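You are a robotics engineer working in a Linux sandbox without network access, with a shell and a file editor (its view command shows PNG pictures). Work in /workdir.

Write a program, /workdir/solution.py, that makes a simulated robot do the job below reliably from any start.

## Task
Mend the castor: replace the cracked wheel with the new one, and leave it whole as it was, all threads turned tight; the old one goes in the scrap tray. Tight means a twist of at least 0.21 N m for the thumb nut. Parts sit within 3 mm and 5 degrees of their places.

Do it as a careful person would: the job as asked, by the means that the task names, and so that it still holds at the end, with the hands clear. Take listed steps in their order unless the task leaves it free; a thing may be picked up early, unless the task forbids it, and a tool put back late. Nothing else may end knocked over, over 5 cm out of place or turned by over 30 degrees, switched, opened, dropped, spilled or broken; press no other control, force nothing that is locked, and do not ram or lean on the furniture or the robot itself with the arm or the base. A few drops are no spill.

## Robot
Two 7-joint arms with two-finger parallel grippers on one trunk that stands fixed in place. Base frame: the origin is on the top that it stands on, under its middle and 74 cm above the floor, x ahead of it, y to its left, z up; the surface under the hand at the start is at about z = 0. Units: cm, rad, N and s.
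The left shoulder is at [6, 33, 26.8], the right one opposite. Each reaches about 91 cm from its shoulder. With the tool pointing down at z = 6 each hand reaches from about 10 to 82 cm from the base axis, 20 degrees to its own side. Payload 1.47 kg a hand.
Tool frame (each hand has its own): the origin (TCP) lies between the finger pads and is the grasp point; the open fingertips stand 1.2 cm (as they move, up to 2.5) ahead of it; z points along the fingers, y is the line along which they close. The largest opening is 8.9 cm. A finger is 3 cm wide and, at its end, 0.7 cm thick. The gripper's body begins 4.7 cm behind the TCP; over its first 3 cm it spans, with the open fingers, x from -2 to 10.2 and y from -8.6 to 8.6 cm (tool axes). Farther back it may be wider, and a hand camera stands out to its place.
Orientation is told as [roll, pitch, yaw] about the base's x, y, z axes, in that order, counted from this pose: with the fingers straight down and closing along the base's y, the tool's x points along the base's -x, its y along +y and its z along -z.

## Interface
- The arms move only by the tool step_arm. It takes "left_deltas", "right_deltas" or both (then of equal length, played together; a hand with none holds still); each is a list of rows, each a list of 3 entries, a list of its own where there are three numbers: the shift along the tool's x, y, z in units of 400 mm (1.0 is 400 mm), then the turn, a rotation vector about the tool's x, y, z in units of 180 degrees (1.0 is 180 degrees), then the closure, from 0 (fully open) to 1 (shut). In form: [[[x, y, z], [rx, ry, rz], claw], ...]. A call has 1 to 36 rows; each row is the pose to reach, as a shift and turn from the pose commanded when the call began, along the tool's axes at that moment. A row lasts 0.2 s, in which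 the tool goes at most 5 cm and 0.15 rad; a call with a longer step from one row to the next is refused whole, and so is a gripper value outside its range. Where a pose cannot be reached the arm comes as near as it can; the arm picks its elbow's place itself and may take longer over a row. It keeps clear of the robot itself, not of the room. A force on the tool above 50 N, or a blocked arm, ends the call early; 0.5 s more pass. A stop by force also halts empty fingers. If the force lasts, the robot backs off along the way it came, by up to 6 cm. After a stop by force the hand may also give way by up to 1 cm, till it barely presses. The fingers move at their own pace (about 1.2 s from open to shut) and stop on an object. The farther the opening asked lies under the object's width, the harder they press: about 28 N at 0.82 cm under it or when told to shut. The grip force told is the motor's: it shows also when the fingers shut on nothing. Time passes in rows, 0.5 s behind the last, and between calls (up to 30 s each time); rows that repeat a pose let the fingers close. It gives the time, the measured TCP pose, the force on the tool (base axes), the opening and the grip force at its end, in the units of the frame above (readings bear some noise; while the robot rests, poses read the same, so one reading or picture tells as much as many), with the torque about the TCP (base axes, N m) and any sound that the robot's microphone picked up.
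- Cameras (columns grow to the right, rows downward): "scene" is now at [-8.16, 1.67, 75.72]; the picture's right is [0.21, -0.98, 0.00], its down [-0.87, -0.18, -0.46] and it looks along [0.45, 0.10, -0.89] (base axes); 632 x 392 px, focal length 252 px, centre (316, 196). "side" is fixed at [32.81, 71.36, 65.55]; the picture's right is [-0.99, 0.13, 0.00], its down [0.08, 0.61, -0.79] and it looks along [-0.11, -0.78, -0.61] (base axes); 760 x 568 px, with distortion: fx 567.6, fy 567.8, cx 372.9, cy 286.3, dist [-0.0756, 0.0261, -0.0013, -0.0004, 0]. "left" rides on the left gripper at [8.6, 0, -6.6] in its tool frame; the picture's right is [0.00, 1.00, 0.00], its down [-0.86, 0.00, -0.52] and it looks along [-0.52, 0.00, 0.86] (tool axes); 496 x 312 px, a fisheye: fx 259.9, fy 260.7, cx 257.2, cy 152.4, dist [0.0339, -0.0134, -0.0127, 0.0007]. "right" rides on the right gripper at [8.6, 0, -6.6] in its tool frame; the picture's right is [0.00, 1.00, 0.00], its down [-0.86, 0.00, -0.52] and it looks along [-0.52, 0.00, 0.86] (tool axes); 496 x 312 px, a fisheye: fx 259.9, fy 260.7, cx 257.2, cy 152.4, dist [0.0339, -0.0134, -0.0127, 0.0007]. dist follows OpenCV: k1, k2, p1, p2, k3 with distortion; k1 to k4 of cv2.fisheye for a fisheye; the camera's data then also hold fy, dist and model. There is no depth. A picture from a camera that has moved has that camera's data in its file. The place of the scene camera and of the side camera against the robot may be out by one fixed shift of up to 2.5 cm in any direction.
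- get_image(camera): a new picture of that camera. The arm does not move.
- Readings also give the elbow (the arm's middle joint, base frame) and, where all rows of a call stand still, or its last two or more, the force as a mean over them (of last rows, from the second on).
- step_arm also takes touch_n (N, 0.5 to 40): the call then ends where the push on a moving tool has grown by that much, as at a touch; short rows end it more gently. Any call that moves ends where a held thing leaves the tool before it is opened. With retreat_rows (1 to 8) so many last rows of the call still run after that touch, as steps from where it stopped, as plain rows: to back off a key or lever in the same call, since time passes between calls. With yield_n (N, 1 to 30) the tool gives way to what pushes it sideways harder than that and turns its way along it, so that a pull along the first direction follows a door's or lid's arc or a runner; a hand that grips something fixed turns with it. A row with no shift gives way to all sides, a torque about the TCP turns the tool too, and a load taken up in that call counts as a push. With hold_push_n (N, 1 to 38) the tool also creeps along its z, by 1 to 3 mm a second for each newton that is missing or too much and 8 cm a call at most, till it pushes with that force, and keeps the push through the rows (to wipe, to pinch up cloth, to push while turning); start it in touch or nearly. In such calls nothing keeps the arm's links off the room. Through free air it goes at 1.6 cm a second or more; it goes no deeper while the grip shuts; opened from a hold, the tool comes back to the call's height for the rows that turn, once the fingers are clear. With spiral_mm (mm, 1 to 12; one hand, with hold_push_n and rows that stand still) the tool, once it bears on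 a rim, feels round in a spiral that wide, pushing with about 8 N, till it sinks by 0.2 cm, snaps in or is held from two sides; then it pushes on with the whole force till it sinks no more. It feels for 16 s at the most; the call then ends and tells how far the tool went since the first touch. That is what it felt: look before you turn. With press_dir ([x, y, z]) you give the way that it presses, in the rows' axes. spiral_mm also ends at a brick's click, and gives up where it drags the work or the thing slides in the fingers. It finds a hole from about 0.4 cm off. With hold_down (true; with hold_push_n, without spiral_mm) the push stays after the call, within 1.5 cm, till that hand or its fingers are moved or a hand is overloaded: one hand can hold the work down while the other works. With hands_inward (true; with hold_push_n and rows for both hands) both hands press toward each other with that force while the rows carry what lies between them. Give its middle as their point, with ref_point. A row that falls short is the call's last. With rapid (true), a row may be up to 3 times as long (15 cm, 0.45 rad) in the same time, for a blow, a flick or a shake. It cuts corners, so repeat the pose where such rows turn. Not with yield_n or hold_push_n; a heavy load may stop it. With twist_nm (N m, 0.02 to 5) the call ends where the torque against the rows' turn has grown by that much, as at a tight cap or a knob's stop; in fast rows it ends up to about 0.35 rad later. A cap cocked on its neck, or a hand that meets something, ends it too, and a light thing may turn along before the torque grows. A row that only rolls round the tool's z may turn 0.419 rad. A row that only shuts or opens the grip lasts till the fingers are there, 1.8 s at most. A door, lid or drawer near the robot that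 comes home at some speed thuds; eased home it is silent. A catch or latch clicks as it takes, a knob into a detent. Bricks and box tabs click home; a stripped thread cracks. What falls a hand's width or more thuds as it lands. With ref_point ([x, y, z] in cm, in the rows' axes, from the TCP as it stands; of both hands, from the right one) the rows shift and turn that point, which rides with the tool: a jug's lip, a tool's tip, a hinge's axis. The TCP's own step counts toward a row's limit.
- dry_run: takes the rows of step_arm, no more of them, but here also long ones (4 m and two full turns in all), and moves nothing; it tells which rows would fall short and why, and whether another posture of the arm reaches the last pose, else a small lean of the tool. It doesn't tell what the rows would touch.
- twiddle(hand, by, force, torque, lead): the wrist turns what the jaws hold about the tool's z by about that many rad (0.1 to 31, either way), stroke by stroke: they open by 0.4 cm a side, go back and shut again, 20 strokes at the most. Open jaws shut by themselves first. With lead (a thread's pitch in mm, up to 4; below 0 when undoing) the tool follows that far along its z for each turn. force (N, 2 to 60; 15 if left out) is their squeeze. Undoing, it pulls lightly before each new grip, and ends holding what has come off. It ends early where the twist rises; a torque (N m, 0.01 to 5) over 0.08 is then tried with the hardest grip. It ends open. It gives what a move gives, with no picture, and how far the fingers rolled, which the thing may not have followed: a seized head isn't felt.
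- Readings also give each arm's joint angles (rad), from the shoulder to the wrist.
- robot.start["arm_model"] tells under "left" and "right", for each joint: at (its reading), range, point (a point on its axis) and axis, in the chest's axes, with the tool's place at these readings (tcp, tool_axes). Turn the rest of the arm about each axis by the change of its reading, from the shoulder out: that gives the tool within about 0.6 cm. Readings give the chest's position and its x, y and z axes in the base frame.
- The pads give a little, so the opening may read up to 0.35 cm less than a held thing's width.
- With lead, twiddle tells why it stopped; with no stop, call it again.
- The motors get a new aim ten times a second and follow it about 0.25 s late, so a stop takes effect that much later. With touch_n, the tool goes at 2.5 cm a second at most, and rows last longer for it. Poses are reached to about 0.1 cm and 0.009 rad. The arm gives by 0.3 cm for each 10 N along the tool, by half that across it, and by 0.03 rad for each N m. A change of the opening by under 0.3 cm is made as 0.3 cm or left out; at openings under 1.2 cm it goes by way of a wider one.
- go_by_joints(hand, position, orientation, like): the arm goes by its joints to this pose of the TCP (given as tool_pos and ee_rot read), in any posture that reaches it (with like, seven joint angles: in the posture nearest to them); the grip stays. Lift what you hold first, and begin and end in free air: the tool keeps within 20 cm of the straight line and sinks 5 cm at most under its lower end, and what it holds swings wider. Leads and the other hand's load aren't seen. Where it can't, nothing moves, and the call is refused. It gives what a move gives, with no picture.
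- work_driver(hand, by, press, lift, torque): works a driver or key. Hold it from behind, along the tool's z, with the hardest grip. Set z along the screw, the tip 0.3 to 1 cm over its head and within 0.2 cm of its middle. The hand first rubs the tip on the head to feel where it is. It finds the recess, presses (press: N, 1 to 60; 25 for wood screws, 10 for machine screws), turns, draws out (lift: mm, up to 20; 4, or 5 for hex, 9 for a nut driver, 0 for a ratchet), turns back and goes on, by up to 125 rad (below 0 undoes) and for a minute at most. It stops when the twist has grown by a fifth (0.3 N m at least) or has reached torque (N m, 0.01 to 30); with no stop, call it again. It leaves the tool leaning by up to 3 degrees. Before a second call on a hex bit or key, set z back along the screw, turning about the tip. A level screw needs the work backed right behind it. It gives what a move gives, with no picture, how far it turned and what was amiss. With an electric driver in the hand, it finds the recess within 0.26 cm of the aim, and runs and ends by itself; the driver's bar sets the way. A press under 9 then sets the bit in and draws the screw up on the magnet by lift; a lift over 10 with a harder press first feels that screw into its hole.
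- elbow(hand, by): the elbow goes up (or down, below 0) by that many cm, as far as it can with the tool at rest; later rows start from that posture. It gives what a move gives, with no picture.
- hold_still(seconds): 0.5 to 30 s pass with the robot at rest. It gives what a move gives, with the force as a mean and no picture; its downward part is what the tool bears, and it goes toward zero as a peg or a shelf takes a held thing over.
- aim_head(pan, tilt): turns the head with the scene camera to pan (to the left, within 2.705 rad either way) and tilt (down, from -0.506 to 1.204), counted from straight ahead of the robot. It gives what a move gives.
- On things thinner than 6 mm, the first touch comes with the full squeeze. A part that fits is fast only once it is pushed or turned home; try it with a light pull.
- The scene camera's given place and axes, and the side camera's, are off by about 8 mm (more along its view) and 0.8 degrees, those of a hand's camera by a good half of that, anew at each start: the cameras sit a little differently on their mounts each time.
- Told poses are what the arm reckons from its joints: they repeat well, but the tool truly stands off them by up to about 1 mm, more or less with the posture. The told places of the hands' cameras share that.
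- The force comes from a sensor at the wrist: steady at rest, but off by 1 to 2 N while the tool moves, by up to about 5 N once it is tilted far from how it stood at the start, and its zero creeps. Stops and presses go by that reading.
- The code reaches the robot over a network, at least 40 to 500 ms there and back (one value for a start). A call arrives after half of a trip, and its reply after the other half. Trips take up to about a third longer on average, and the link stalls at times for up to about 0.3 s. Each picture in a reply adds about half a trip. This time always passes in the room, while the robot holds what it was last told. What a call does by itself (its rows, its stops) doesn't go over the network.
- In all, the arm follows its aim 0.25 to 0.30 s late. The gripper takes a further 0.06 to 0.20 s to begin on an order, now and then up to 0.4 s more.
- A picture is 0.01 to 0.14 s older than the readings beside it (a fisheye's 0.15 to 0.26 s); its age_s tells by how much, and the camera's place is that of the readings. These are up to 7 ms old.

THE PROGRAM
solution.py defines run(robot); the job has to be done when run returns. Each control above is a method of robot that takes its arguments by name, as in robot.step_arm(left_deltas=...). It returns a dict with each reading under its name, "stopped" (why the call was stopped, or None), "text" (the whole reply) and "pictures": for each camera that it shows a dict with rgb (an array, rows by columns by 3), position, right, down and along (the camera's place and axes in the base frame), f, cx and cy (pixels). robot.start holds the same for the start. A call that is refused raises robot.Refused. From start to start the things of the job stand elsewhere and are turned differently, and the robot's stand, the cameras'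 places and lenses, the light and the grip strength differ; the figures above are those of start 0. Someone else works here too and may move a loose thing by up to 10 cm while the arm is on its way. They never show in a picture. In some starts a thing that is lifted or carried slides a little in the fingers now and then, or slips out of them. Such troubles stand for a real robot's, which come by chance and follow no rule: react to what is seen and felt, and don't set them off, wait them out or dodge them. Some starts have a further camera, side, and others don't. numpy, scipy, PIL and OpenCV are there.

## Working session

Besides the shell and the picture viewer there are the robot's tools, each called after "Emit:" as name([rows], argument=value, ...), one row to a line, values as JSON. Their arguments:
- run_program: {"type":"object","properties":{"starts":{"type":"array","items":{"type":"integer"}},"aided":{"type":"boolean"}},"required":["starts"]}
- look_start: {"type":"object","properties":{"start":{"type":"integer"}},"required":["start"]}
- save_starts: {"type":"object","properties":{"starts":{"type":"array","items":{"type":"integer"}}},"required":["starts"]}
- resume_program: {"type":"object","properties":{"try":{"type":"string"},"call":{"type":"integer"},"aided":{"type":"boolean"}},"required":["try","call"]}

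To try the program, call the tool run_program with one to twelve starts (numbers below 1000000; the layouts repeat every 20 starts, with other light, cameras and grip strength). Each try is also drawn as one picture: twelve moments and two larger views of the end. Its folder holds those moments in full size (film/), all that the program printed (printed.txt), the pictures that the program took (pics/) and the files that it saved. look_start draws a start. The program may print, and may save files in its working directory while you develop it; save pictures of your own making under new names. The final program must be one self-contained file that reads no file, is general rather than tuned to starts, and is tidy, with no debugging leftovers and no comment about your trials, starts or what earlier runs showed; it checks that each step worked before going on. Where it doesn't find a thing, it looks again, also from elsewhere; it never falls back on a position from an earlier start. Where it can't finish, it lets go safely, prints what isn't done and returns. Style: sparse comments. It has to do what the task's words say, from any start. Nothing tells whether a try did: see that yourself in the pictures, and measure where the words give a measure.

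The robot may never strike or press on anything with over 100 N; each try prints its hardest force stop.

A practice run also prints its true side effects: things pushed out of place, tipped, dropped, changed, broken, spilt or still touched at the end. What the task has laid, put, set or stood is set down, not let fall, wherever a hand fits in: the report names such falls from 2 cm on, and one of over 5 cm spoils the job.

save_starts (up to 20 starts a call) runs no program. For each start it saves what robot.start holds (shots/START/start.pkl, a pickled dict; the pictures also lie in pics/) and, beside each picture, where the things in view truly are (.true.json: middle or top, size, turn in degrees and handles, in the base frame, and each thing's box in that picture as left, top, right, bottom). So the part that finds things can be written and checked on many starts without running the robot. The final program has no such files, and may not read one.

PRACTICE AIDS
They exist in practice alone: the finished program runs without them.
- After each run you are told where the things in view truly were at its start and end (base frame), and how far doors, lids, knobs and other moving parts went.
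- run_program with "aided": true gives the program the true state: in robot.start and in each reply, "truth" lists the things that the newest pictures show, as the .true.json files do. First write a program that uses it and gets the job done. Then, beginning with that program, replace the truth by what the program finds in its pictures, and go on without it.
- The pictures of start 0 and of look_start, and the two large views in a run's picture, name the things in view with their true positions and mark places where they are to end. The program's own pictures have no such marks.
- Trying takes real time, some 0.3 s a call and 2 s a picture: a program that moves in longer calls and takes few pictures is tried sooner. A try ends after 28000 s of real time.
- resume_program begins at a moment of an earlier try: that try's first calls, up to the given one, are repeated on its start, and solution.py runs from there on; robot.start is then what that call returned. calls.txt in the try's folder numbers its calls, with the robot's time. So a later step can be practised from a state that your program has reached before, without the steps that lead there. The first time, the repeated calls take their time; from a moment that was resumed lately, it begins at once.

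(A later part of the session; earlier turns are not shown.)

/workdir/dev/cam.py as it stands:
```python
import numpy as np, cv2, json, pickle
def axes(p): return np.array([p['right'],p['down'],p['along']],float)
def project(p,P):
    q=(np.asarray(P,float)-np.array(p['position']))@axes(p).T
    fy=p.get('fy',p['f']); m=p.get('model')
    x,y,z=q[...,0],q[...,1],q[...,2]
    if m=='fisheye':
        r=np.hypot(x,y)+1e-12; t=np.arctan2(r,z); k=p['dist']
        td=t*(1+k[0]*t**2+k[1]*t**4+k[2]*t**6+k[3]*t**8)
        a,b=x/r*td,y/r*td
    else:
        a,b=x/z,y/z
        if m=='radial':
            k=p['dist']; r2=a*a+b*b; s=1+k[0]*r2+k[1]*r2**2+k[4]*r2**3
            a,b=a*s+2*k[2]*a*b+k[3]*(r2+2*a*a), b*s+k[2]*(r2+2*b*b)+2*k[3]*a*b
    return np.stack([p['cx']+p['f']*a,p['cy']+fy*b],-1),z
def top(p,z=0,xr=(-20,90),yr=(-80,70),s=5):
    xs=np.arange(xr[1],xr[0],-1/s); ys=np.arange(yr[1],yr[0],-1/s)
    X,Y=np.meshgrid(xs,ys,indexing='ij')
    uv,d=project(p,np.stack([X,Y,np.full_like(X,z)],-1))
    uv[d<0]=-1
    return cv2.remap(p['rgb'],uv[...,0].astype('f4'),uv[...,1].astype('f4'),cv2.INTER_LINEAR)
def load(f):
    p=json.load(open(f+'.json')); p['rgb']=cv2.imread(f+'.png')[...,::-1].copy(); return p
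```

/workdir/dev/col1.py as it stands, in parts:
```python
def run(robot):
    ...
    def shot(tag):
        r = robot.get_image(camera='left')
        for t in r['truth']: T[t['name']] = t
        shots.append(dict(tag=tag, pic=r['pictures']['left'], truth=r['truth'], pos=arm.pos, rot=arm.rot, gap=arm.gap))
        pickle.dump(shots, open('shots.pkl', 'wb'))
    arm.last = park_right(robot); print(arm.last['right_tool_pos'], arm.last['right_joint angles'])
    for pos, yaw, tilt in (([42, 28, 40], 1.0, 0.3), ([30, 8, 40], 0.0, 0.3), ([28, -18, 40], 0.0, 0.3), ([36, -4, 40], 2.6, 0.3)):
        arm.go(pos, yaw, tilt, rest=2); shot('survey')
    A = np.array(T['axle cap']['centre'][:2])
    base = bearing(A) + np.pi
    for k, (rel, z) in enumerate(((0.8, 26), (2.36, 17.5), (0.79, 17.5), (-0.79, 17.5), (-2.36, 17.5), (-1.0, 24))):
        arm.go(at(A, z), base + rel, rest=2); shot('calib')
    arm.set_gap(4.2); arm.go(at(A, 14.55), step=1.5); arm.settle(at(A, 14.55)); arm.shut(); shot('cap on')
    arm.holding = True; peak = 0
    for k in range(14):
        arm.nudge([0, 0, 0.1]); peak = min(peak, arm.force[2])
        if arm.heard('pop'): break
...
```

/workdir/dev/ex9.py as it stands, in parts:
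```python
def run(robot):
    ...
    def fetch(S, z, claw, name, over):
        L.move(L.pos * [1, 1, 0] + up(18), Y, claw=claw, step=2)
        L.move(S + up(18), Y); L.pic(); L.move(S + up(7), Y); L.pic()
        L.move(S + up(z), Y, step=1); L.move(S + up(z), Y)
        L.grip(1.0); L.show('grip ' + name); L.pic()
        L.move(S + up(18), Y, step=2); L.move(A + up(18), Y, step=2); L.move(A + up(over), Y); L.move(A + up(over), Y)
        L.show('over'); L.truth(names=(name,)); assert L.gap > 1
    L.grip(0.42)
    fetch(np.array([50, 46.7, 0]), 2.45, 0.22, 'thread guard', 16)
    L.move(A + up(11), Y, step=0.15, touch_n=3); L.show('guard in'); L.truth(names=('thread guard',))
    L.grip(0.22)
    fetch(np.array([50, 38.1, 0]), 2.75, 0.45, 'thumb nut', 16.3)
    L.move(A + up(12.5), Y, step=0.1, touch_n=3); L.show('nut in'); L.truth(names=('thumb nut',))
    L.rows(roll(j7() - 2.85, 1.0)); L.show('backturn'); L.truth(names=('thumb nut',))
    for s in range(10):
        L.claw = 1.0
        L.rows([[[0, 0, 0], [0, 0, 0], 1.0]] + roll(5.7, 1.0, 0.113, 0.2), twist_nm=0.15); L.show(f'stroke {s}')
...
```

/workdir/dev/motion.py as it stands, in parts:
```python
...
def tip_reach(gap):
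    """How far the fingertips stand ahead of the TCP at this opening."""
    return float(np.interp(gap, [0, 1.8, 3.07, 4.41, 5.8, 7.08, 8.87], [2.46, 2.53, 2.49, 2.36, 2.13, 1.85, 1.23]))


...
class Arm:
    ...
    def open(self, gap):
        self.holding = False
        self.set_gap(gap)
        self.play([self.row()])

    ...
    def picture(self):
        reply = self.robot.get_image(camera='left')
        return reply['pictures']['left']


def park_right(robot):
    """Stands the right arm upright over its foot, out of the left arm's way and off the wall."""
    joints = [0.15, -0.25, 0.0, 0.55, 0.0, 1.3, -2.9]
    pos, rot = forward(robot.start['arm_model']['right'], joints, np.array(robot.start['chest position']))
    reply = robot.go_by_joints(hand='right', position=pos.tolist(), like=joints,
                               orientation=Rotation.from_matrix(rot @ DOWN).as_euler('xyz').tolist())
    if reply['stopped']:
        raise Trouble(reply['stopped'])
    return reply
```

View /tmp/a.png

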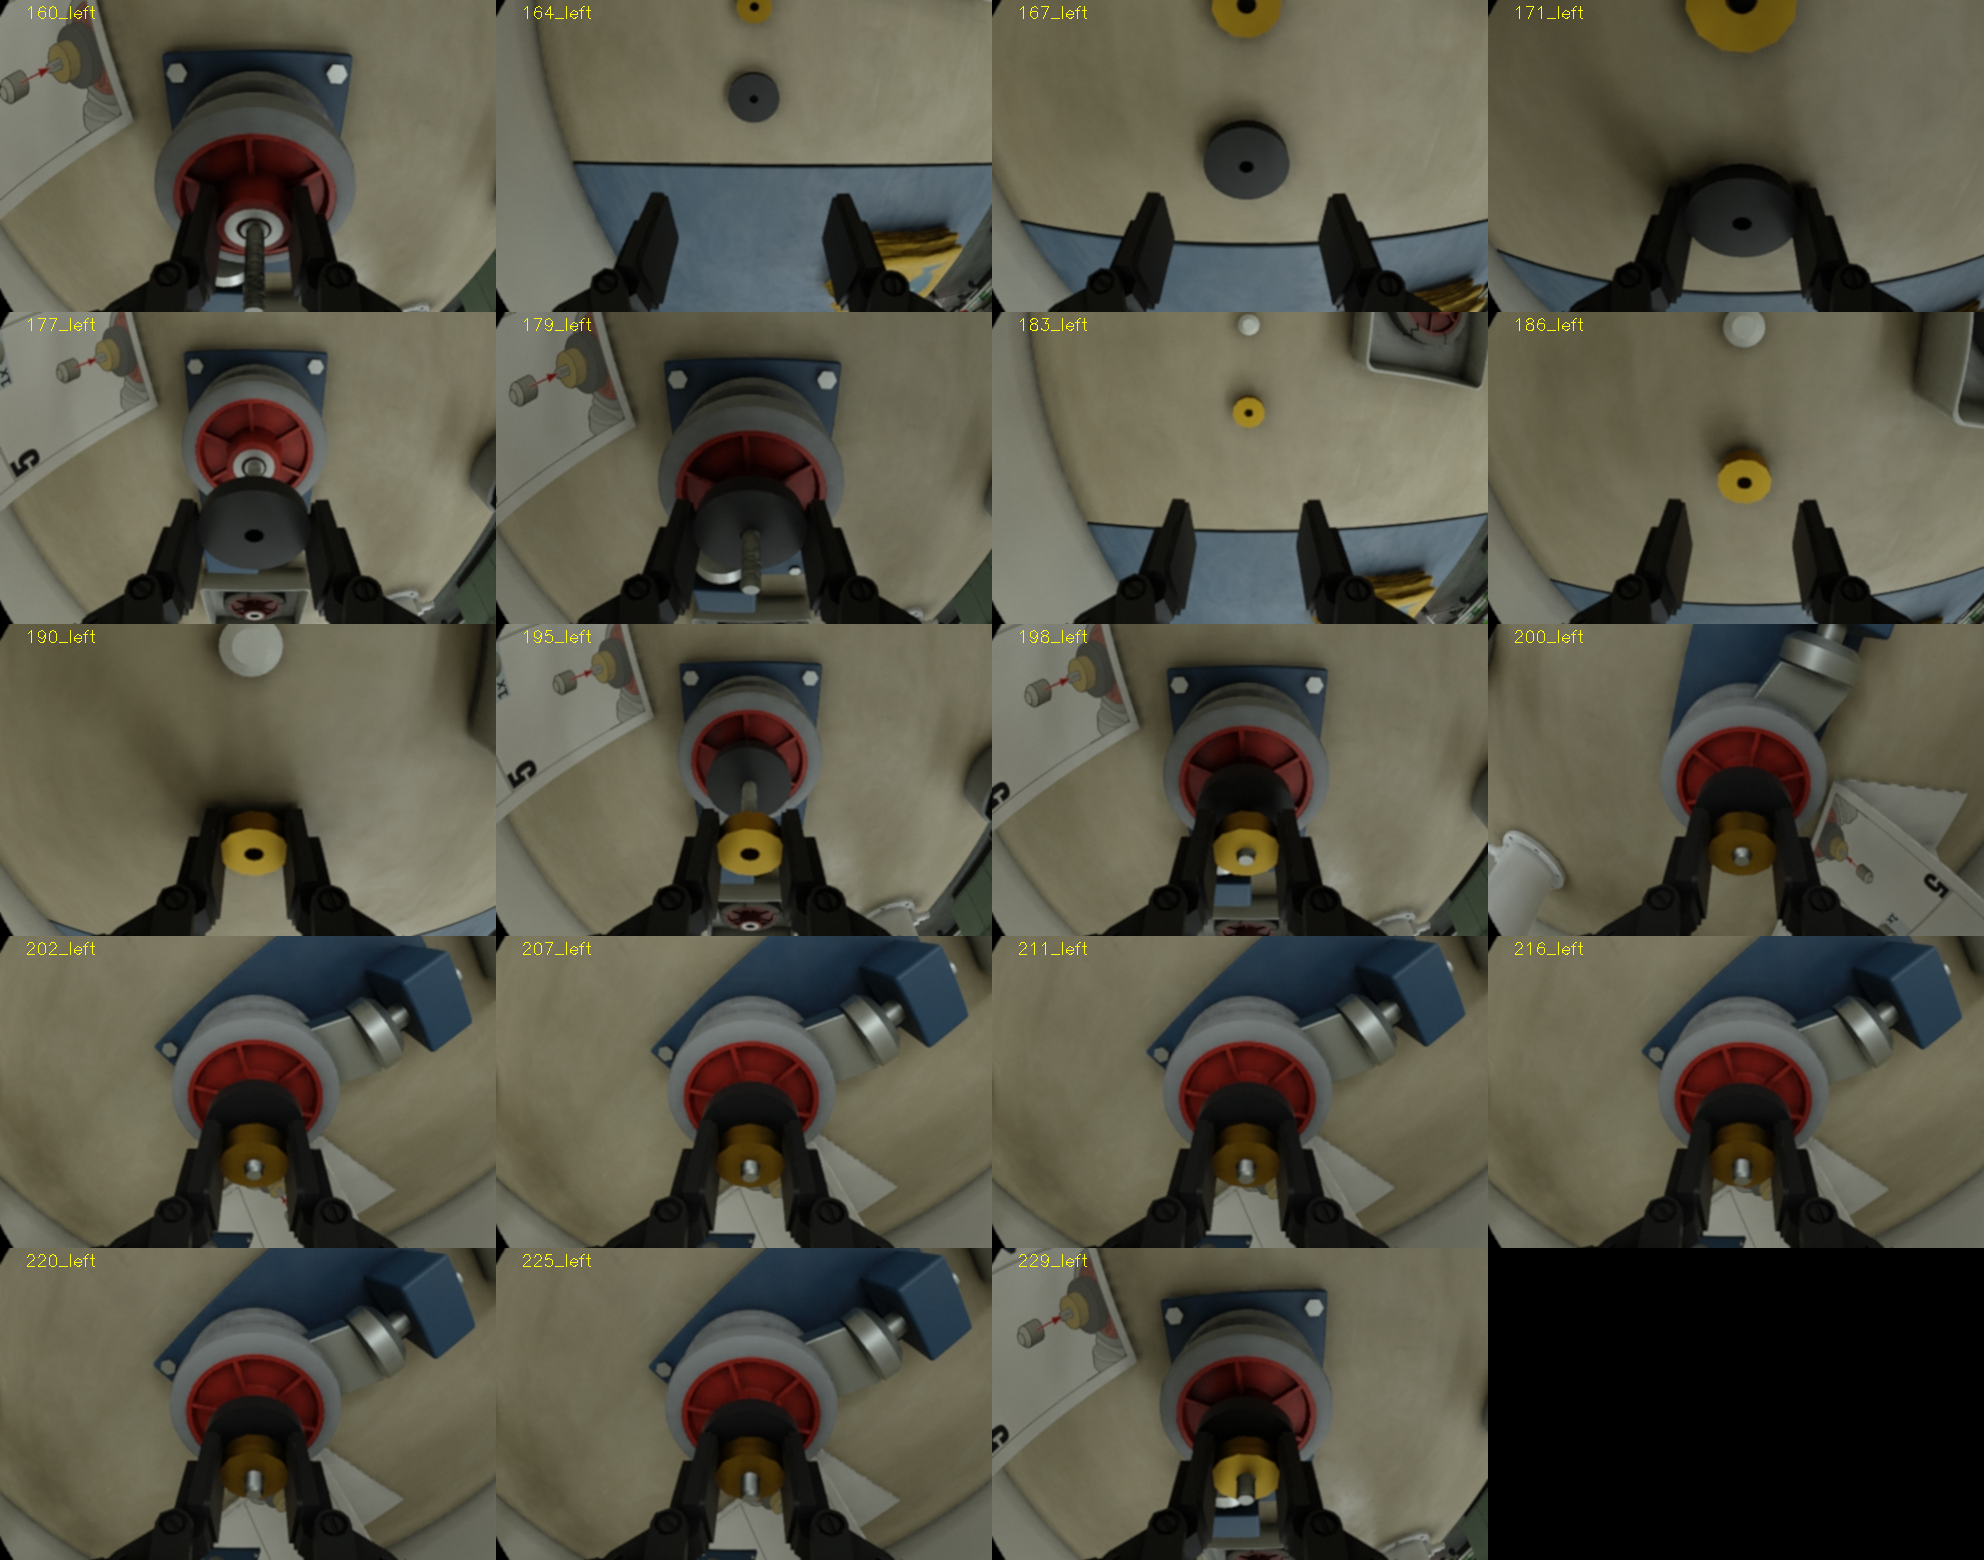

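```bash
cd /workdir && grep -h -A1 "^tight" runs/011_start0/printed.txt | grep -v "^--" | sed -e 's/p=\[[^]]*\] //' -e 's/F=\[[^]]*\] //' | cut -c1-110
```

```text
tight 0        t=436.1 r=[0.0, 0.0, 1.466] M=[-0.09, 0.04, 0.52] gap=2.84 gf=28.0 j7=-0.658 stop=False
tight 1        t=437.4 r=[0.0, 0.0, 1.428] M=[-0.09, 0.01, 0.42] gap=2.87 gf=27.4 j7=-0.698 stop=False
tight 2        t=439.6 r=[0.0, -0.002, 1.384] M=[-0.04, 0.08, 0.37] gap=2.87 gf=27.9 j7=-0.742 stop=False
      T thumb nut [32.9, -4.9, 10.9] -115.0 0
tight 3        t=441.3 r=[0.0, -0.002, 1.346] M=[-0.02, 0.08, 0.39] gap=2.93 gf=27.4 j7=-0.777 stop=False
tight 4        t=442.7 r=[0.0, 0.0, 1.3] M=[-0.14, 0.01, 0.33] gap=2.96 gf=28.2 j7=-0.82 stop=False
tight 5        t=444.1 r=[0.0, -0.002, 1.265] M=[-0.03, 0.08, 0.35] gap=2.96 gf=27.4 j7=-0.857 stop=False
      T thumb nut [32.9, -4.9, 10.9] -115.0 0
tight 6        t=445.8 r=[0.0, 0.0, 1.225] M=[-0.1, -0.01, 0.33] gap=2.96 gf=28.1 j7=-0.897 stop=False
tight 7        t=447.1 r=[0.0, 0.0, 1.183] M=[-0.03, 0.06, 0.29] gap=2.96 gf=27.7 j7=-0.939 stop=False
tight 8        t=448.5 r=[0.0, -0.002, 1.143] M=[-0.03, 0.05, 0.28] gap=2.99 gf=27.3 j7=-0.977 stop=False
      T thumb nut [32.9, -4.9, 10.9] -116.0 0
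tight 9        t=450.2 r=[-0.002, -0.003, 1.103] M=[-0.05, 0.02, 0.23] gap=2.99 gf=28.0 j7=-1.018 stop=False
tight 10       t=451.6 r=[-0.002, -0.005, 1.061] M=[-0.01, 0.0, 0.22] gap=2.96 gf=27.3 j7=-1.052 stop=False
tight 11       t=452.9 r=[-0.002, -0.005, 1.021] M=[-0.05, 0.04, 0.16] gap=2.96 gf=27.9 j7=-1.091 stop=False
      T thumb nut [32.9, -4.9, 10.9] -116.0 0
tight 12       t=454.6 r=[-0.002, -0.005, 0.981] M=[-0.05, 0.04, 0.14] gap=2.96 gf=28.1 j7=-1.133 stop=False
tight 13       t=456.0 r=[0.0, -0.005, 0.939] M=[-0.03, 0.04, 0.1] gap=2.93 gf=28.3 j7=-1.175 stop=False
tight 14       t=457.4 r=[0.0, -0.007, 0.897] M=[-0.02, 0.03, 0.1] gap=2.93 gf=27.7 j7=-1.215 stop=False
      T thumb nut [32.9, -4.9, 10.9] -116.0 0
tight 15       t=459.1 r=[-0.002, -0.007, 0.853] M=[-0.07, 0.03, 0.01] gap=2.87 gf=28.0 j7=-1.257 stop=False
tight 16       t=460.5 r=[-0.002, -0.005, 0.814] M=[-0.01, 0.06, -0.06] gap=2.84 gf=28.2 j7=-1.299 stop=False
tight 17       t=461.8 r=[-0.002, -0.007, 0.775] M=[-0.08, 0.01, -0.06] gap=2.81 gf=27.3 j7=-1.333 stop=False
      T thumb nut [32.9, -4.9, 10.9] -116.0 0
tight 18       t=463.5 r=[-0.002, -0.005, 0.745] M=[-0.06, 0.08, 0.28] gap=2.75 gf=28.4 j7=-1.365 stop=False
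tight 19       t=464.9 r=[0.0, -0.005, 0.709] M=[-0.06, 0.02, 0.47] gap=2.75 gf=27.7 j7=-1.401 stop=False
tight 20       t=466.3 r=[-0.002, -0.007, 0.67] M=[-0.02, 0.0, 0.61] gap=2.81 gf=28.0 j7=-1.438 stop=False
      T thumb nut [32.9, -4.9, 10.9] -117.0 0
tight 21       t=468.0 r=[-0.002, -0.005, 0.634] M=[-0.02, 0.05, 0.61] gap=2.81 gf=27.8 j7=-1.475 stop=False
      T thumb nut [32.9, -4.9, 10.9] -119.0 0
```

```bash
cd /workdir && cat > /tmp/t1.py <<'E'
import sys; sys.path.insert(0,'dev')
from cam import *
rows=[]
for s in (19,3,12):
    S=pickle.load(open(f'runs/013_start{s}/shots.pkl','rb'))
    def logc(rgb):
        f=cv2.GaussianBlur(rgb.astype('f4'),(0,0),1.0)+4
        L=np.log(f); return L[...,0]-L[...,1],L[...,2]-L[...,1],L[...,1]
    U=np.concatenate([np.stack(logc(x['pic']['rgb']),-1)[20:180,60:440].reshape(-1,3) for x in S[:4]])
    c=np.median(U,0)
    for _ in range(5):
        m=np.hypot(*(U-c)[:,:2].T)<0.08; c=np.median(U[m],0)
    print(s,c,m.mean(),U[m].std(0))
    ims=[]
    for k in (0,1,13,14):
        u,v,l=logc(S[k]['pic']['rgb'])
        g=np.clip((v-c[1])*400+100,0,255).astype('u1')
        ims.append(cv2.applyColorMap(g,cv2.COLORMAP_TURBO))
    rows.append(np.hstack(ims))
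cv2.imwrite('/tmp/a.png',np.vstack(rows))
E
python3 /tmp/t1.py
```

```text
19 [ 0.10128641 -0.3002305   4.6053576 ] 0.5625616776315789 [0.01094499 0.03118635 0.18259987]
3 [ 0.10177898 -0.29952478  4.8566694 ] 0.7548560855263158 [0.01029018 0.02766318 0.16271374]
12 [ 0.11619902 -0.28061867  4.847883  ] 0.7073807565789474 [0.01087562 0.02949562 0.17731433]
```

View /tmp/a.png

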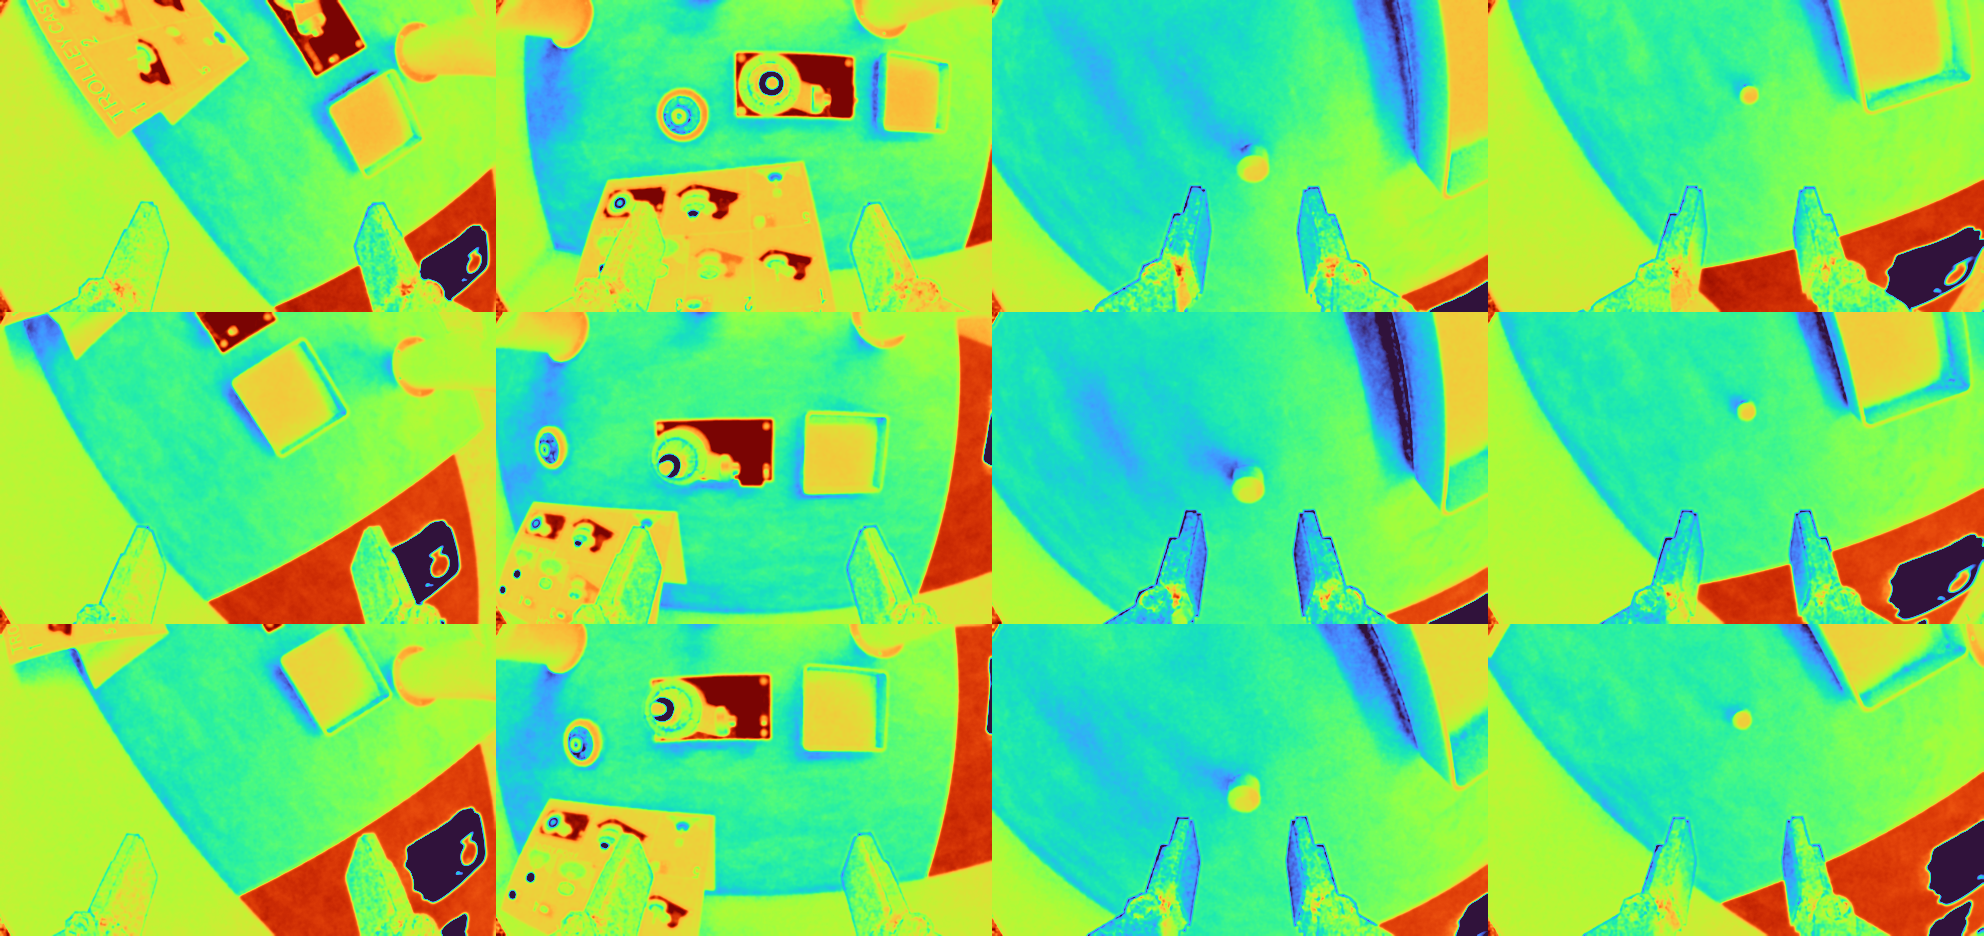

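```bash
cd /workdir && cat > /tmp/t2.py <<'E'
import sys,glob; sys.path.insert(0,'dev')
from cam import *
np.set_printoptions(precision=2,suppress=True,linewidth=200)
def tones(rgb):
    L=np.log(cv2.GaussianBlur(rgb.astype('f4'),(0,0),0.8)+4); return np.dstack([L[...,0]-L[...,1],L[...,2]-L[...,1],L[...,1]])
def ring(p,T,c,r,z):
    a=np.linspace(0,6.28,40); P=np.stack([c[0]+r*np.cos(a),c[1]+r*np.sin(a),z+0*a],-1); uv,_=project(p,P)
    ok=(uv[:,0]>15)&(uv[:,0]<490)&(uv[:,1]>1)&(uv[:,1]<200)
    if ok.mean()<.6: return np.full(3,np.nan)
    return np.median(T[uv[ok,1].astype(int),uv[ok,0].astype(int)],0)
R={}
for s in range(20):
    f=glob.glob(f'shots/{s}/pics/*left.png')[0][:-4]; p=load(f); T=tones(p['rgb'])
    th={}
    for g in glob.glob(f'shots/{s}/pics/*.true.json'):
        for t in json.load(open(g))['things']: th[t['name']]=t
    U=T[20:180,60:440].reshape(-1,3); c=np.median(U,0)
    for _ in range(5): c=np.median(U[np.hypot(*(U-c)[:,:2].T)<0.08],0)
    R.setdefault('table',[]).append(c); T=T-c
    A=th['cracked wheel']['centre']
    for k,(cc,r,z) in dict(newred=(th.get('new wheel',{'centre':[0,0]})['centre'],2.8,2),newtyre=(th.get('new wheel',{'centre':[0,0]})['centre'],4.5,2),oldred=(A,3.3,7.4),oldtyre=(A,4.5,7.4),guard=(A,2,10.1),nut=(A,1.25,11.7),cap=(A,.3,13.7),tray=(th['scrap tray']['centre'],3,.4)).items():
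        R.setdefault(k,[]).append(ring(p,T,cc,r,z))
for k,v in R.items():
    v=np.array(v); print(k.ljust(8),np.isfinite(v[:,0]).sum(),np.nanmin(v,0),np.nanmedian(v,0),np.nanmax(v,0))
print('013')
for s in (19,3,12):
    S=pickle.load(open(f'runs/013_start{s}/shots.pkl','rb'))
    U=tones(S[1]['pic']['rgb'])[20:180,60:440].reshape(-1,3); c=np.median(U,0)
    for _ in range(5): c=np.median(U[np.hypot(*(U-c)[:,:2].T)<0.08],0)
    th={t['name']:t for x in S[:4] for t in x['truth']}; A=th['cracked wheel']['centre']
    p=S[9]['pic']; T=tones(p['rgb'])-c
    print(s,[ring(p,T,A,r,z) for r,z in ((3.3,7.4),(4.5,7.4),(2,10.1),(1.25,11.7),(.3,13.7))])
    p=S[-2]['pic']; T=tones(p['rgb'])-c
    print(s,[ring(p,T,th['new wheel']['centre'],r,z) for r,z in ((2.8,2),(4.5,2))])
E
python3 /tmp/t2.py
```

```text
table    20 [ 0.03 -0.34  4.63] [ 0.1  -0.29  4.76] [ 0.15 -0.21  4.9 ]
newred   15 [ 0.61 -0.12 -1.92] [ 1.32 -0.05 -1.54] [ 1.47  0.03 -0.96]
newtyre  15 [-0.04  0.02 -0.55] [-0.01  0.15 -0.29] [ 0.06  0.19 -0.06]
oldred   17 [ 0.13 -0.07 -2.02] [ 0.68  0.03 -1.53] [ 0.79  0.09 -0.9 ]
oldtyre  17 [-0.03  0.04 -0.78] [-0.01  0.08 -0.54] [ 0.02  0.1  -0.44]
guard    17 [-0.07 -0.03 -1.87] [ 0.02  0.13 -1.48] [ 0.27  0.16 -1.24]
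nut      17 [-0.01 -0.88 -1.69] [ 0.13 -0.21 -0.64] [ 0.21  0.08 -0.23]
cap      18 [-0.08 -0.13 -1.03] [-0.07  0.15  0.28] [0.15 0.18 0.39]
tray     16 [-0.08  0.14  0.15] [-0.07  0.16  0.27] [-0.07  0.2   0.32]
013
19 [array([ 0.58,  0.07, -1.4 ], dtype=float32), array([-0.02,  0.08, -0.62], dtype=float32), array([-0.04,  0.15, -1.3 ], dtype=float32), array([ 0.07, -0.24, -0.48], dtype=float32), array([-0.07,  0.17,  0.31], dtype=float32)]
19 [array([ 0.93,  0.09, -1.21], dtype=float32), array([-0.05,  0.19, -0.13], dtype=float32)]
3 [array([ 0.55,  0.04, -1.64], dtype=float32), array([-0.01,  0.05, -0.7 ], dtype=float32), array([-0.03,  0.1 , -1.16], dtype=float32), array([ 0.2 , -0.92, -0.69], dtype=float32), array([-0.06,  0.14,  0.22], dtype=float32)]
3 [array([ 1.08,  0.  , -1.62], dtype=float32), array([-0.05,  0.13, -0.45], dtype=float32)]
12 [array([ 0.56,  0.06, -1.56], dtype=float32), array([-0.02,  0.07, -0.52], dtype=float32), array([-0.02,  0.12, -1.07], dtype=float32), array([ 0.11, -0.55, -0.47], dtype=float32), array([-0.07,  0.16,  0.37], dtype=float32)]
12 [array([ 0.92,  0.04, -1.25], dtype=float32), array([-0.05,  0.17, -0.22], dtype=float32)]
```

```bash
cd /workdir && cat > /tmp/t3.py <<'E'
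import sys,glob; sys.path.insert(0,'dev')
from cam import *
ims=[]
for s in range(20):
    th={}
    for g in glob.glob(f'shots/{s}/pics/*.true.json'):
        for t in json.load(open(g))['things']: th[t['name']]=t
    im=np.full((260,390,3),255,'u1')
    px=lambda x,y:(int((65-y)*3),int((78-x)*3))
    for n,t in th.items():
        if 'centre' not in t or n in('axle cap','thumb nut','thread guard'): continue
        c=t['centre']; sz=t['size']; a=np.radians(t['yaw'])
        if 'wheel' in n: cv2.circle(im,px(*c[:2]),15,(0,0,255),1); continue
        P=[px(c[0]+i*sz[0]/2*np.cos(a)-j*sz[1]/2*np.sin(a),c[1]+i*sz[0]/2*np.sin(a)+j*sz[1]/2*np.cos(a)) for i,j in((1,1),(1,-1),(-1,-1),(-1,1))]
        cv2.polylines(im,[np.array(P)],True,(200,0,0),1)
    for c,r in (((6,33),7),((6,-33),7),((0,0),6)): cv2.circle(im,px(*c),r*3,(0,0,0),1)
    cv2.putText(im,str(s),(5,20),0,.7,(0,120,0),2); cv2.rectangle(im,(0,0),(389,259),(150,150,150)); ims.append(im)
    if s==0: print({k:(v.get('size')) for k,v in th.items()})
cv2.imwrite('/tmp/a.png',np.vstack([np.hstack(ims[r:r+5]) for r in range(0,20,5)]))
E
python3 /tmp/t3.py
```

```text
{'new wheel': [10.0, 10.0, 3.6], 'thread guard': [5.0, 5.0, 1.0], 'thumb nut': [3.0, 3.0, 1.6], 'axle cap': [1.8, 1.8, 1.8], 'cracked wheel': [10.0, 10.0, 3.6], 'castor scrap': [15.4, 14.4], 'leaflet': [42.0, 19.3, 26.5], 'scrap tray': [16.0, 15.0, 4.0]}
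```

View /tmp/a.png

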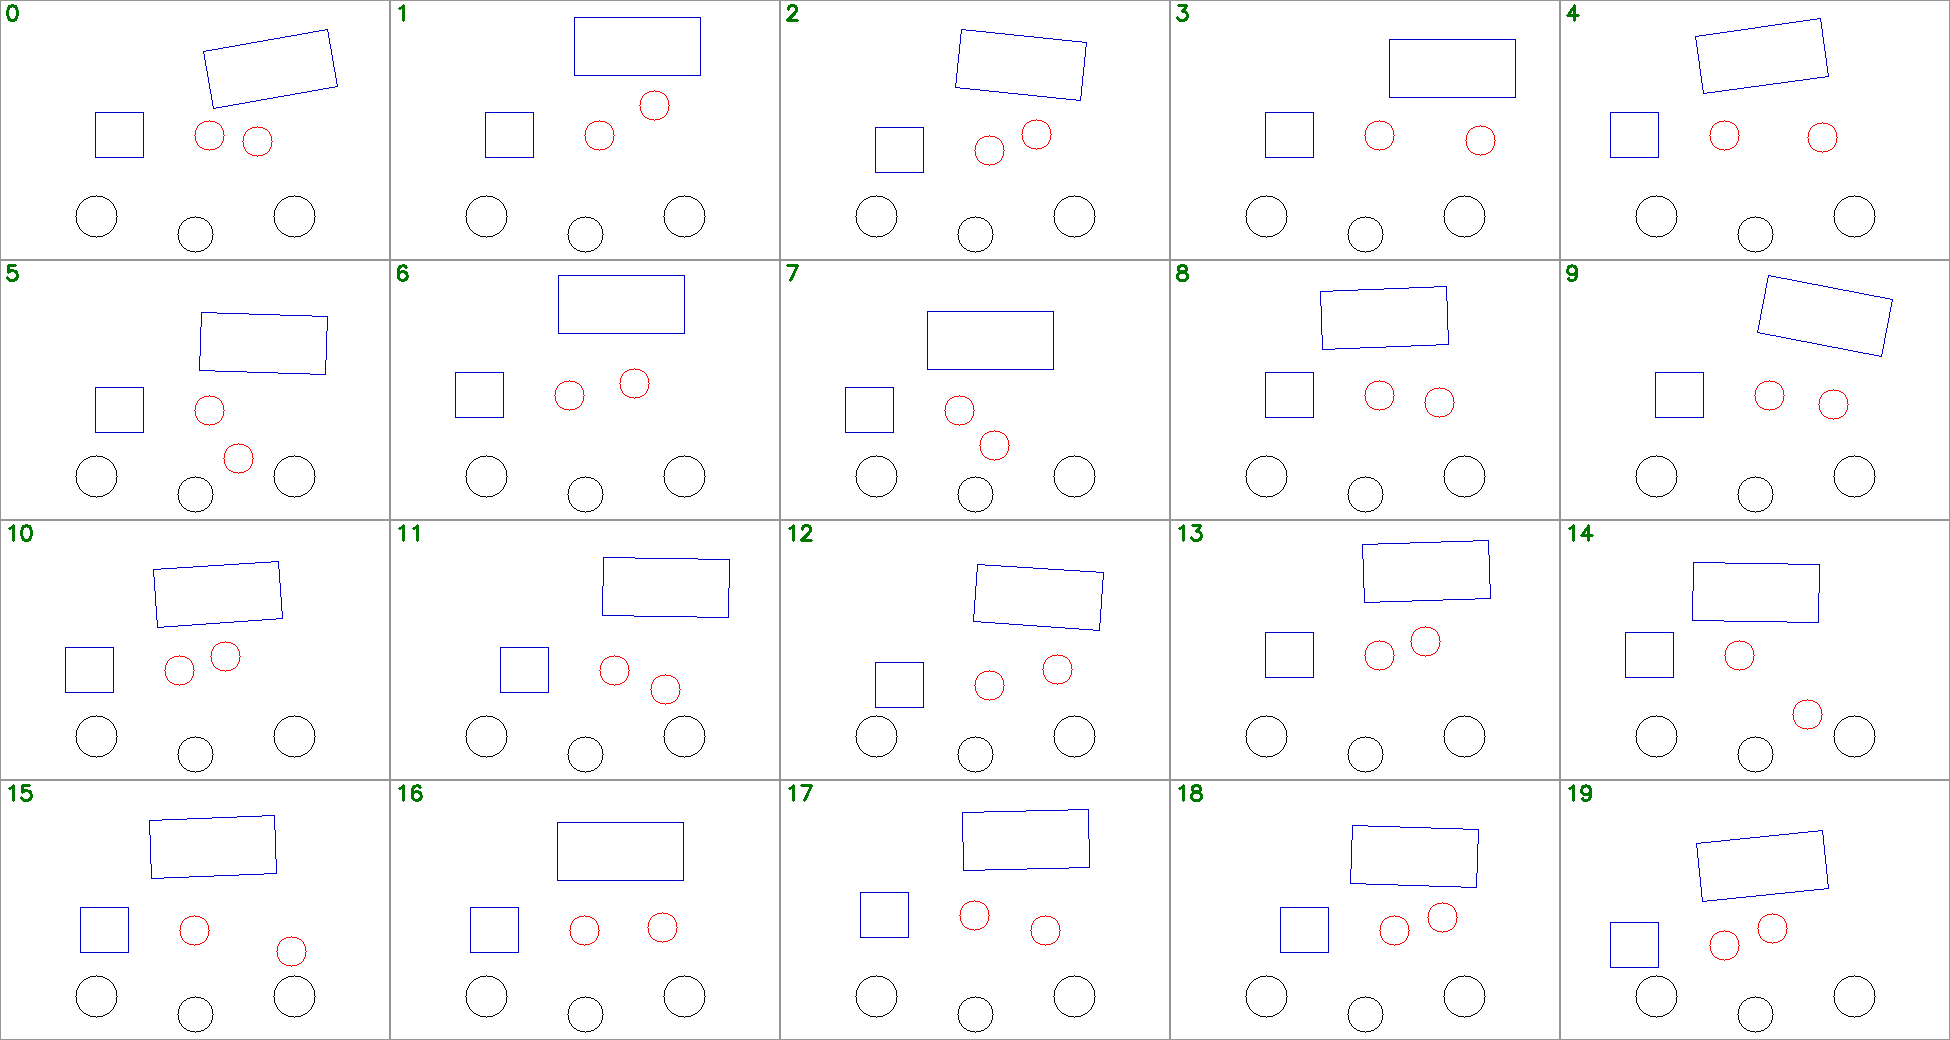

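```bash
cd /workdir && cat > dev/vision.py <<'E'


# Tones are log(red/green), log(blue/green) and log(green), less those of the table.
def ramp(value, low, high):
    return np.clip((value - low) / (high - low), 0, 1)


def red(tones):
    return ramp(tones[..., 0], 0.18, 0.45) * ramp(tones[..., 1], -0.5, -0.3)


def yellow(tones):
    return ramp(tones[..., 1], -0.3, -0.6) * ramp(tones[..., 0], 0.8, 0.55)


def black(tones):
    return ramp(tones[..., 2], -0.55, -0.9) * ramp(np.abs(tones[..., 0]), 0.25, 0.15) * ramp(tones[..., 1], -0.1, 0.0)


def pale(tones):
    return ramp(tones[..., 1], 0.06, 0.12) * ramp(tones[..., 1], 0.4, 0.3) * ramp(tones[..., 2], -0.6, -0.3)


def bare(tones):
    return (ramp(np.abs(tones[..., 0]), 0.13, 0.08) * ramp(tones[..., 1], 0.12, 0.08)
            * ramp(tones[..., 1], -0.35, -0.25) * ramp(tones[..., 2], -1.1, -0.85))


def coolness(tones):
    return np.clip(tones[..., 1], -0.1, 0.3)


def grid(centre, half, step):
    line = np.arange(-round(half / step), round(half / step) + 1) * step
    return np.stack(np.meshgrid(centre[0] + line, centre[1] + line, indexing='ij'), -1)


def lifted(xy, z):
    return np.concatenate([xy, np.full(xy.shape[:-1] + (1,), float(z))], -1)


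class View:
    """A picture of the hand camera, with the fingers blanked out."""

    def __init__(self, picture, pos, rot, gap):
        self.picture = picture
        self.origin = np.array(picture['position'], float)
        self.axes = np.array([picture['right'], picture['down'], picture['along']], float)
        logs = np.log(cv2.GaussianBlur(picture['rgb'].astype(np.float32), (0, 0), 0.8) + 4)
        self.tones = np.dstack([logs[..., 0] - logs[..., 1], logs[..., 2] - logs[..., 1], logs[..., 1]])
        rows, columns = np.indices(logs.shape[:2])
        self.clear = (np.hypot(columns - picture['cx'], rows - picture['cy']) < 1.0 * picture['f']).astype(np.float32)
        tip = tip_reach(gap) + 0.7
        for side in (-1, 1):
            corners = np.array([(x, side * (gap / 2 + y), z) for x in (-2.0, 2.2)
                                for y, z in ((-0.6, tip), (1.6, tip), (-0.6, -3.5), (5.5, -3.5))])
            outline = self.pixels(pos + corners @ rot.T, np.zeros(6))
            cv2.fillConvexPoly(self.clear, cv2.convexHull(outline.astype(np.int32)), 0)

    def pixels(self, points, mount):
        local = ((points - self.origin) @ self.axes.T - mount[:3]) @ Rotation.from_rotvec(mount[3:]).as_matrix()
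        across = np.hypot(local[..., 0], local[..., 1]) + 1e-9
        angle = np.minimum(np.arctan2(across, local[..., 2]), 1.3)
        bent = angle * np.polyval([*self.picture['dist'][::-1], 1], angle ** 2) / across
        return (local[..., :2] * bent[..., None] * [self.picture['f'], self.picture['fy']]
                + [self.picture['cx'], self.picture['cy']])

    def sample(self, layer, points, mount):
        """A layer's values at these points, and where they can be seen."""
        where = self.pixels(points, mount).astype(np.float32)
        return (cv2.remap(layer.astype(np.float32), where, None, cv2.INTER_LINEAR),
                cv2.remap(self.clear, where, None, cv2.INTER_LINEAR) > 0.99)


class Eye:
    """Finds things in views. It learns the table's colour and how the camera sits on the hand."""

    def __init__(self, views):
        self.mount = np.zeros(6)
        tones = np.concatenate([view.tones[view.clear > 0][::7] for view in views])
        self.table = np.median(tones, 0)
        for _ in range(8):
            self.table = np.median(tones[np.hypot(*(tones - self.table)[:, :2].T) < 0.07], 0)

    def plan(self, views, colour, cells, z):
        """A colour seen from above on the plane at height z; steep rays count most."""
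        total, weight = np.zeros((2,) + cells.shape[:2], np.float32)
        for view in views:
            values, seen = view.sample(colour(view.tones - self.table), lifted(cells, z), self.mount)
            slope = np.linalg.norm(cells - view.origin[:2], axis=-1) / (view.origin[2] - z)
            share = seen / (1 + slope ** 2) ** 4
            total, weight = total + share * values, weight + share
        return (total / np.maximum(weight, 1e-9)).astype(np.float32), (weight > 0).astype(np.float32)

    def rings(self, views, cells):
        """Gives a function for the mean of a colour on a ring round each cell."""
        step = cells[1, 0, 0] - cells[0, 0, 0]

        def ring(colour, z, inner, outer):
            values, seen = self.plan(views, colour, cells, z)
            radius = np.linalg.norm(grid((0, 0), outer + step, step), axis=-1)
            kernel = ramp(radius, outer + step / 2, outer - step / 2) * ramp(radius, inner - step / 2, inner + step / 2)
            kernel = (kernel / kernel.sum()).astype(np.float32)
            total, share = (cv2.filter2D(v, -1, kernel, borderType=cv2.BORDER_CONSTANT) for v in (values, seen))
            return total / np.maximum(share, 0.7)
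        return ring

    def find(self, views, look, centre, half, step, avoid=()):
        """The best place for a look within a square, and its score from 0 to 1."""
        cells = grid(centre, half + 7, step)
        score = look(self.rings(views, cells)) * (np.abs(cells - centre).max(-1) <= half)
        for place, radius in avoid:
            score = score * (np.linalg.norm(cells - place, axis=-1) > radius)
        best = cells[np.unravel_index(score.argmax(), score.shape)]
        weight = np.maximum(score - 0.8 * score.max(), 0) * (np.linalg.norm(cells - best, axis=-1) < 1.5) + 1e-12
        return (cells * weight[..., None]).sum((0, 1)) / weight.sum(), float(score.max())

    def rim(self, view, centre, z):
        """Pixels on the edge between a wheel's red rim and its tyre."""
        angles, radii = np.arange(48) * np.pi / 24, RIM + np.arange(-0.9, 0.9, 0.03)
        spokes = np.stack([np.cos(angles), np.sin(angles)], -1)
        tones = view.tones - self.table
        redness = np.exp(tones[..., 2]) * (np.exp(tones[..., 0]) - 1)
        values, seen = view.sample(redness, lifted(centre + spokes[:, None] * radii[:, None], z), self.mount)
        fall = -np.gradient(cv2.GaussianBlur(values, (0, 0), 2, sigmaY=0.01), axis=1)
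        good = seen.all(1) & (fall.max(1) > 0.35 * np.percentile(fall.max(1), 75))
        return view.pixels(lifted(centre + spokes * radii[fall.argmax(1), None], z), self.mount)[good], angles[good]

    def calibrate(self, views, axle):
        """Fits the camera's mount and the axle's place to the old wheel's rim, seen from all round."""
        z, radius = WHEEL.seat + RIM_HEIGHT, RIM
        places = [self.find([view], lambda ring: wheel_look(ring, WHEEL.seat, 2.9), axle, 2.5, 0.15)[0] for view in views]
        edges = [self.rim(view, place, z) for view, place in zip(views, places)]
        around = np.linspace(0, 2 * np.pi, 181)
        circle = np.stack([np.cos(around), np.sin(around)], -1)

        def misfit(values):
            errors = [values[:3] / 0.4, values[3:6] / 0.01, [(values[8] - RIM) / 0.05]]
            for view, (pixels, _) in zip(views, edges):
                line = view.pixels(lifted(values[6:8] + values[8] * circle, z), values[:6])
                nearest = np.linalg.norm(pixels[:, None] - line[:-1], axis=-1).argmin(1)
                along, off = line[nearest + 1] - line[nearest], pixels - line[nearest]
                errors.append((along[:, 0] * off[:, 1] - along[:, 1] * off[:, 0]) / np.linalg.norm(along, axis=1))
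            return np.concatenate(errors)
        fit = least_squares(misfit, np.r_[self.mount, np.mean(places, 0), radius], loss='soft_l1', x_scale='jac')
        self.mount = fit.x[:6]
        return fit.x[6:8], float(np.median(np.abs(fit.fun))), fit.x[8]


def wheel_look(ring, z=0.0, inner=2.0):
    z += RIM_HEIGHT
    return ring(red, z, inner, RIM - 0.1) * (1 - ring(red, z, RIM + 0.15, 4.9))


def castor_look(ring):
    return wheel_look(ring, WHEEL.seat, 2.9) * ramp(ring(yellow, NUT.seat + 1.2, 0, 2.2), 0.01, 0.08)


def guard_look(ring, z=0.0):
    return ring(black, z + 0.6, 0.8, 2.5) * (1 - ring(black, z + 0.6, 2.7, 3.6))


def nut_look(ring, z=0.0):
    return ring(yellow, z + 1.1, 0.5, 1.5) * (1 - ring(yellow, z + 1.1, 1.7, 2.8))


def cap_look(ring, z=0.0):
    contrast = ring(coolness, z + 1.5, 0, 0.8) - ring(coolness, z + 1.5, 1.3, 2.3)
    return np.clip(contrast / 0.16, 0, 1.5) * ring(bare, z, 2.2, 3.4)
E
cat > /tmp/t4.py <<'E'
import pickle,sys,time
from types import SimpleNamespace as NS
exec(open('dev/motion.py').read()); RIM=3.9; RIM_HEIGHT=float(sys.argv[1]); WHEEL=NS(seat=5.4); NUT=NS(seat=10.1)
exec(open('dev/vision.py').read())
np.set_printoptions(precision=3,suppress=True,linewidth=200)
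for s in (19,3,12):
    S=pickle.load(open(f'runs/013_start{s}/shots.pkl','rb'))
    V=[View(x['pic'],x['pos'],x['rot'],x['gap']) for x in S]
    th={t['name']:t for x in S[:4] for t in x['truth']}; A=np.array(th['cracked wheel']['centre'][:2]); N=np.array(th['new wheel']['centre'][:2])
    t0=time.time(); eye=Eye(V[:4])
    a,sc=eye.find(V[:4],castor_look,(35,0),45,0.4); print(s,'castor',a-A,sc,'second',eye.find(V[:4],castor_look,(35,0),45,0.4,[(a,5)])[1])
    n,sc=eye.find(V[:4],wheel_look,(35,-5),50,0.4,[(a,9)]); print('  new',n-N,sc,'second',eye.find(V[:4],wheel_look,(35,-5),50,0.4,[(a,9),(n,6)])[1],time.time()-t0)
    a,err,rad=eye.calibrate(V[4:10],a); print('  calib',a-A,err,rad,eye.mount,time.time()-t0)
    for k in (-2,-1): print('  new',*(lambda r:(r[0]-N,r[1]))(eye.find([V[k]],wheel_look,N+1,5,0.1)))
    C=np.array([t for t in S[13]['truth'] if t['name']=='axle cap'][0]['centre'][:2])
    for k in (13,14): print('  cap',*(lambda r:(r[0]-C,r[1],eye.find([V[k]],cap_look,C+1,14,0.15,[(r[0],2)])[1]))(eye.find([V[k]],cap_look,C+1,12,0.1)))
E
python3 /tmp/t4.py 2.0; python3 /tmp/t4.py 2.2 | grep calib;  python3 /tmp/t4.py 1.8 | grep calib
```

```text
19 castor [-0.321  0.448] 0.7424107789993286 second 0.15700529515743256
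  new [-0.307  0.19 ] 0.8312655091285706 second 0.2358478307723999 0.52561354637146
  calib [-0.009 -0.013] 0.18864282845097063 3.9383121350470467 [-0.183 -0.041  0.066 -0.004 -0.006 -0.002] 0.7734591960906982
  new [-0.082 -0.012] 0.9987000226974487
  new [-0.076  0.009] 0.98807293176651
  cap [-0.138 -0.1  ] 0.929188072681427 0.2722199857234955
  cap [-0.129 -0.06 ] 0.9642080664634705 0.2954700291156769
3 castor [ 0.184 -0.017] 0.6197846531867981 second 0.05019262060523033
  new [ 0.239 -0.276] 0.8572791814804077 second 0.38920465111732483 0.476787805557251
  calib [ 0.069 -0.034] 0.16012472623487345 3.919410946522334 [ 0.012 -0.503  0.232 -0.002 -0.001 -0.001] 0.7074949741363525
  new [-0.02  -0.215] 0.9987804889678955
  new [ 0.022 -0.145] 0.9621120095252991
  cap [-0.179 -0.085] 0.9226701259613037 0.3396211862564087
  cap [-0.094 -0.043] 0.9967672824859619 0.31767821311950684
12 castor [-0.151 -0.319] 0.6064730286598206 second 0.004373577889055014
  new [ 0.047 -0.486] 0.8605901002883911 second 0.4370896518230438 0.49334216117858887
  calib [0.005 0.042] 0.1805992159301735 3.9125779939179264 [ 0.306 -0.36   0.432 -0.009  0.004 -0.   ] 0.7572116851806641
  new [0.055 0.027] 0.9979965686798096
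  new [ 0.06  -0.003] 0.9855100512504578
  cap [-0.348 -0.09 ] 0.9576245546340942 0.2762746512889862
  cap [-0.185  0.009] 0.9679771065711975 0.34439173340797424
  calib [-0.009 -0.015] 0.2266164701463973 3.939061644839459 [-0.187  0.059 -0.109 -0.004 -0.005 -0.002] 0.8087811470031738
  calib [ 0.067 -0.032] 0.1693255526444822 3.910415813098485 [ 0.003 -0.381  0.117 -0.001 -0.001 -0.001] 0.7086515426635742
  calib [0.006 0.045] 0.15699944315581452 3.90633158585927 [ 0.313 -0.257  0.289 -0.009  0.003 -0.   ] 0.7981665134429932
  calib [-0.011 -0.012] 0.20772246644510356 3.9496317743240663 [-0.188 -0.149  0.18  -0.004 -0.005 -0.002] 0.7082850933074951
  calib [ 0.069 -0.035] 0.1544902858386952 3.92461467204474 [ 0.005 -0.597  0.368 -0.001 -0.001 -0.001] 0.678363561630249
  calib [0.004 0.041] 0.16013242677860076 3.9105568244052438 [ 0.311 -0.469  0.61  -0.009  0.003  0.   ] 0.7357988357543945
```

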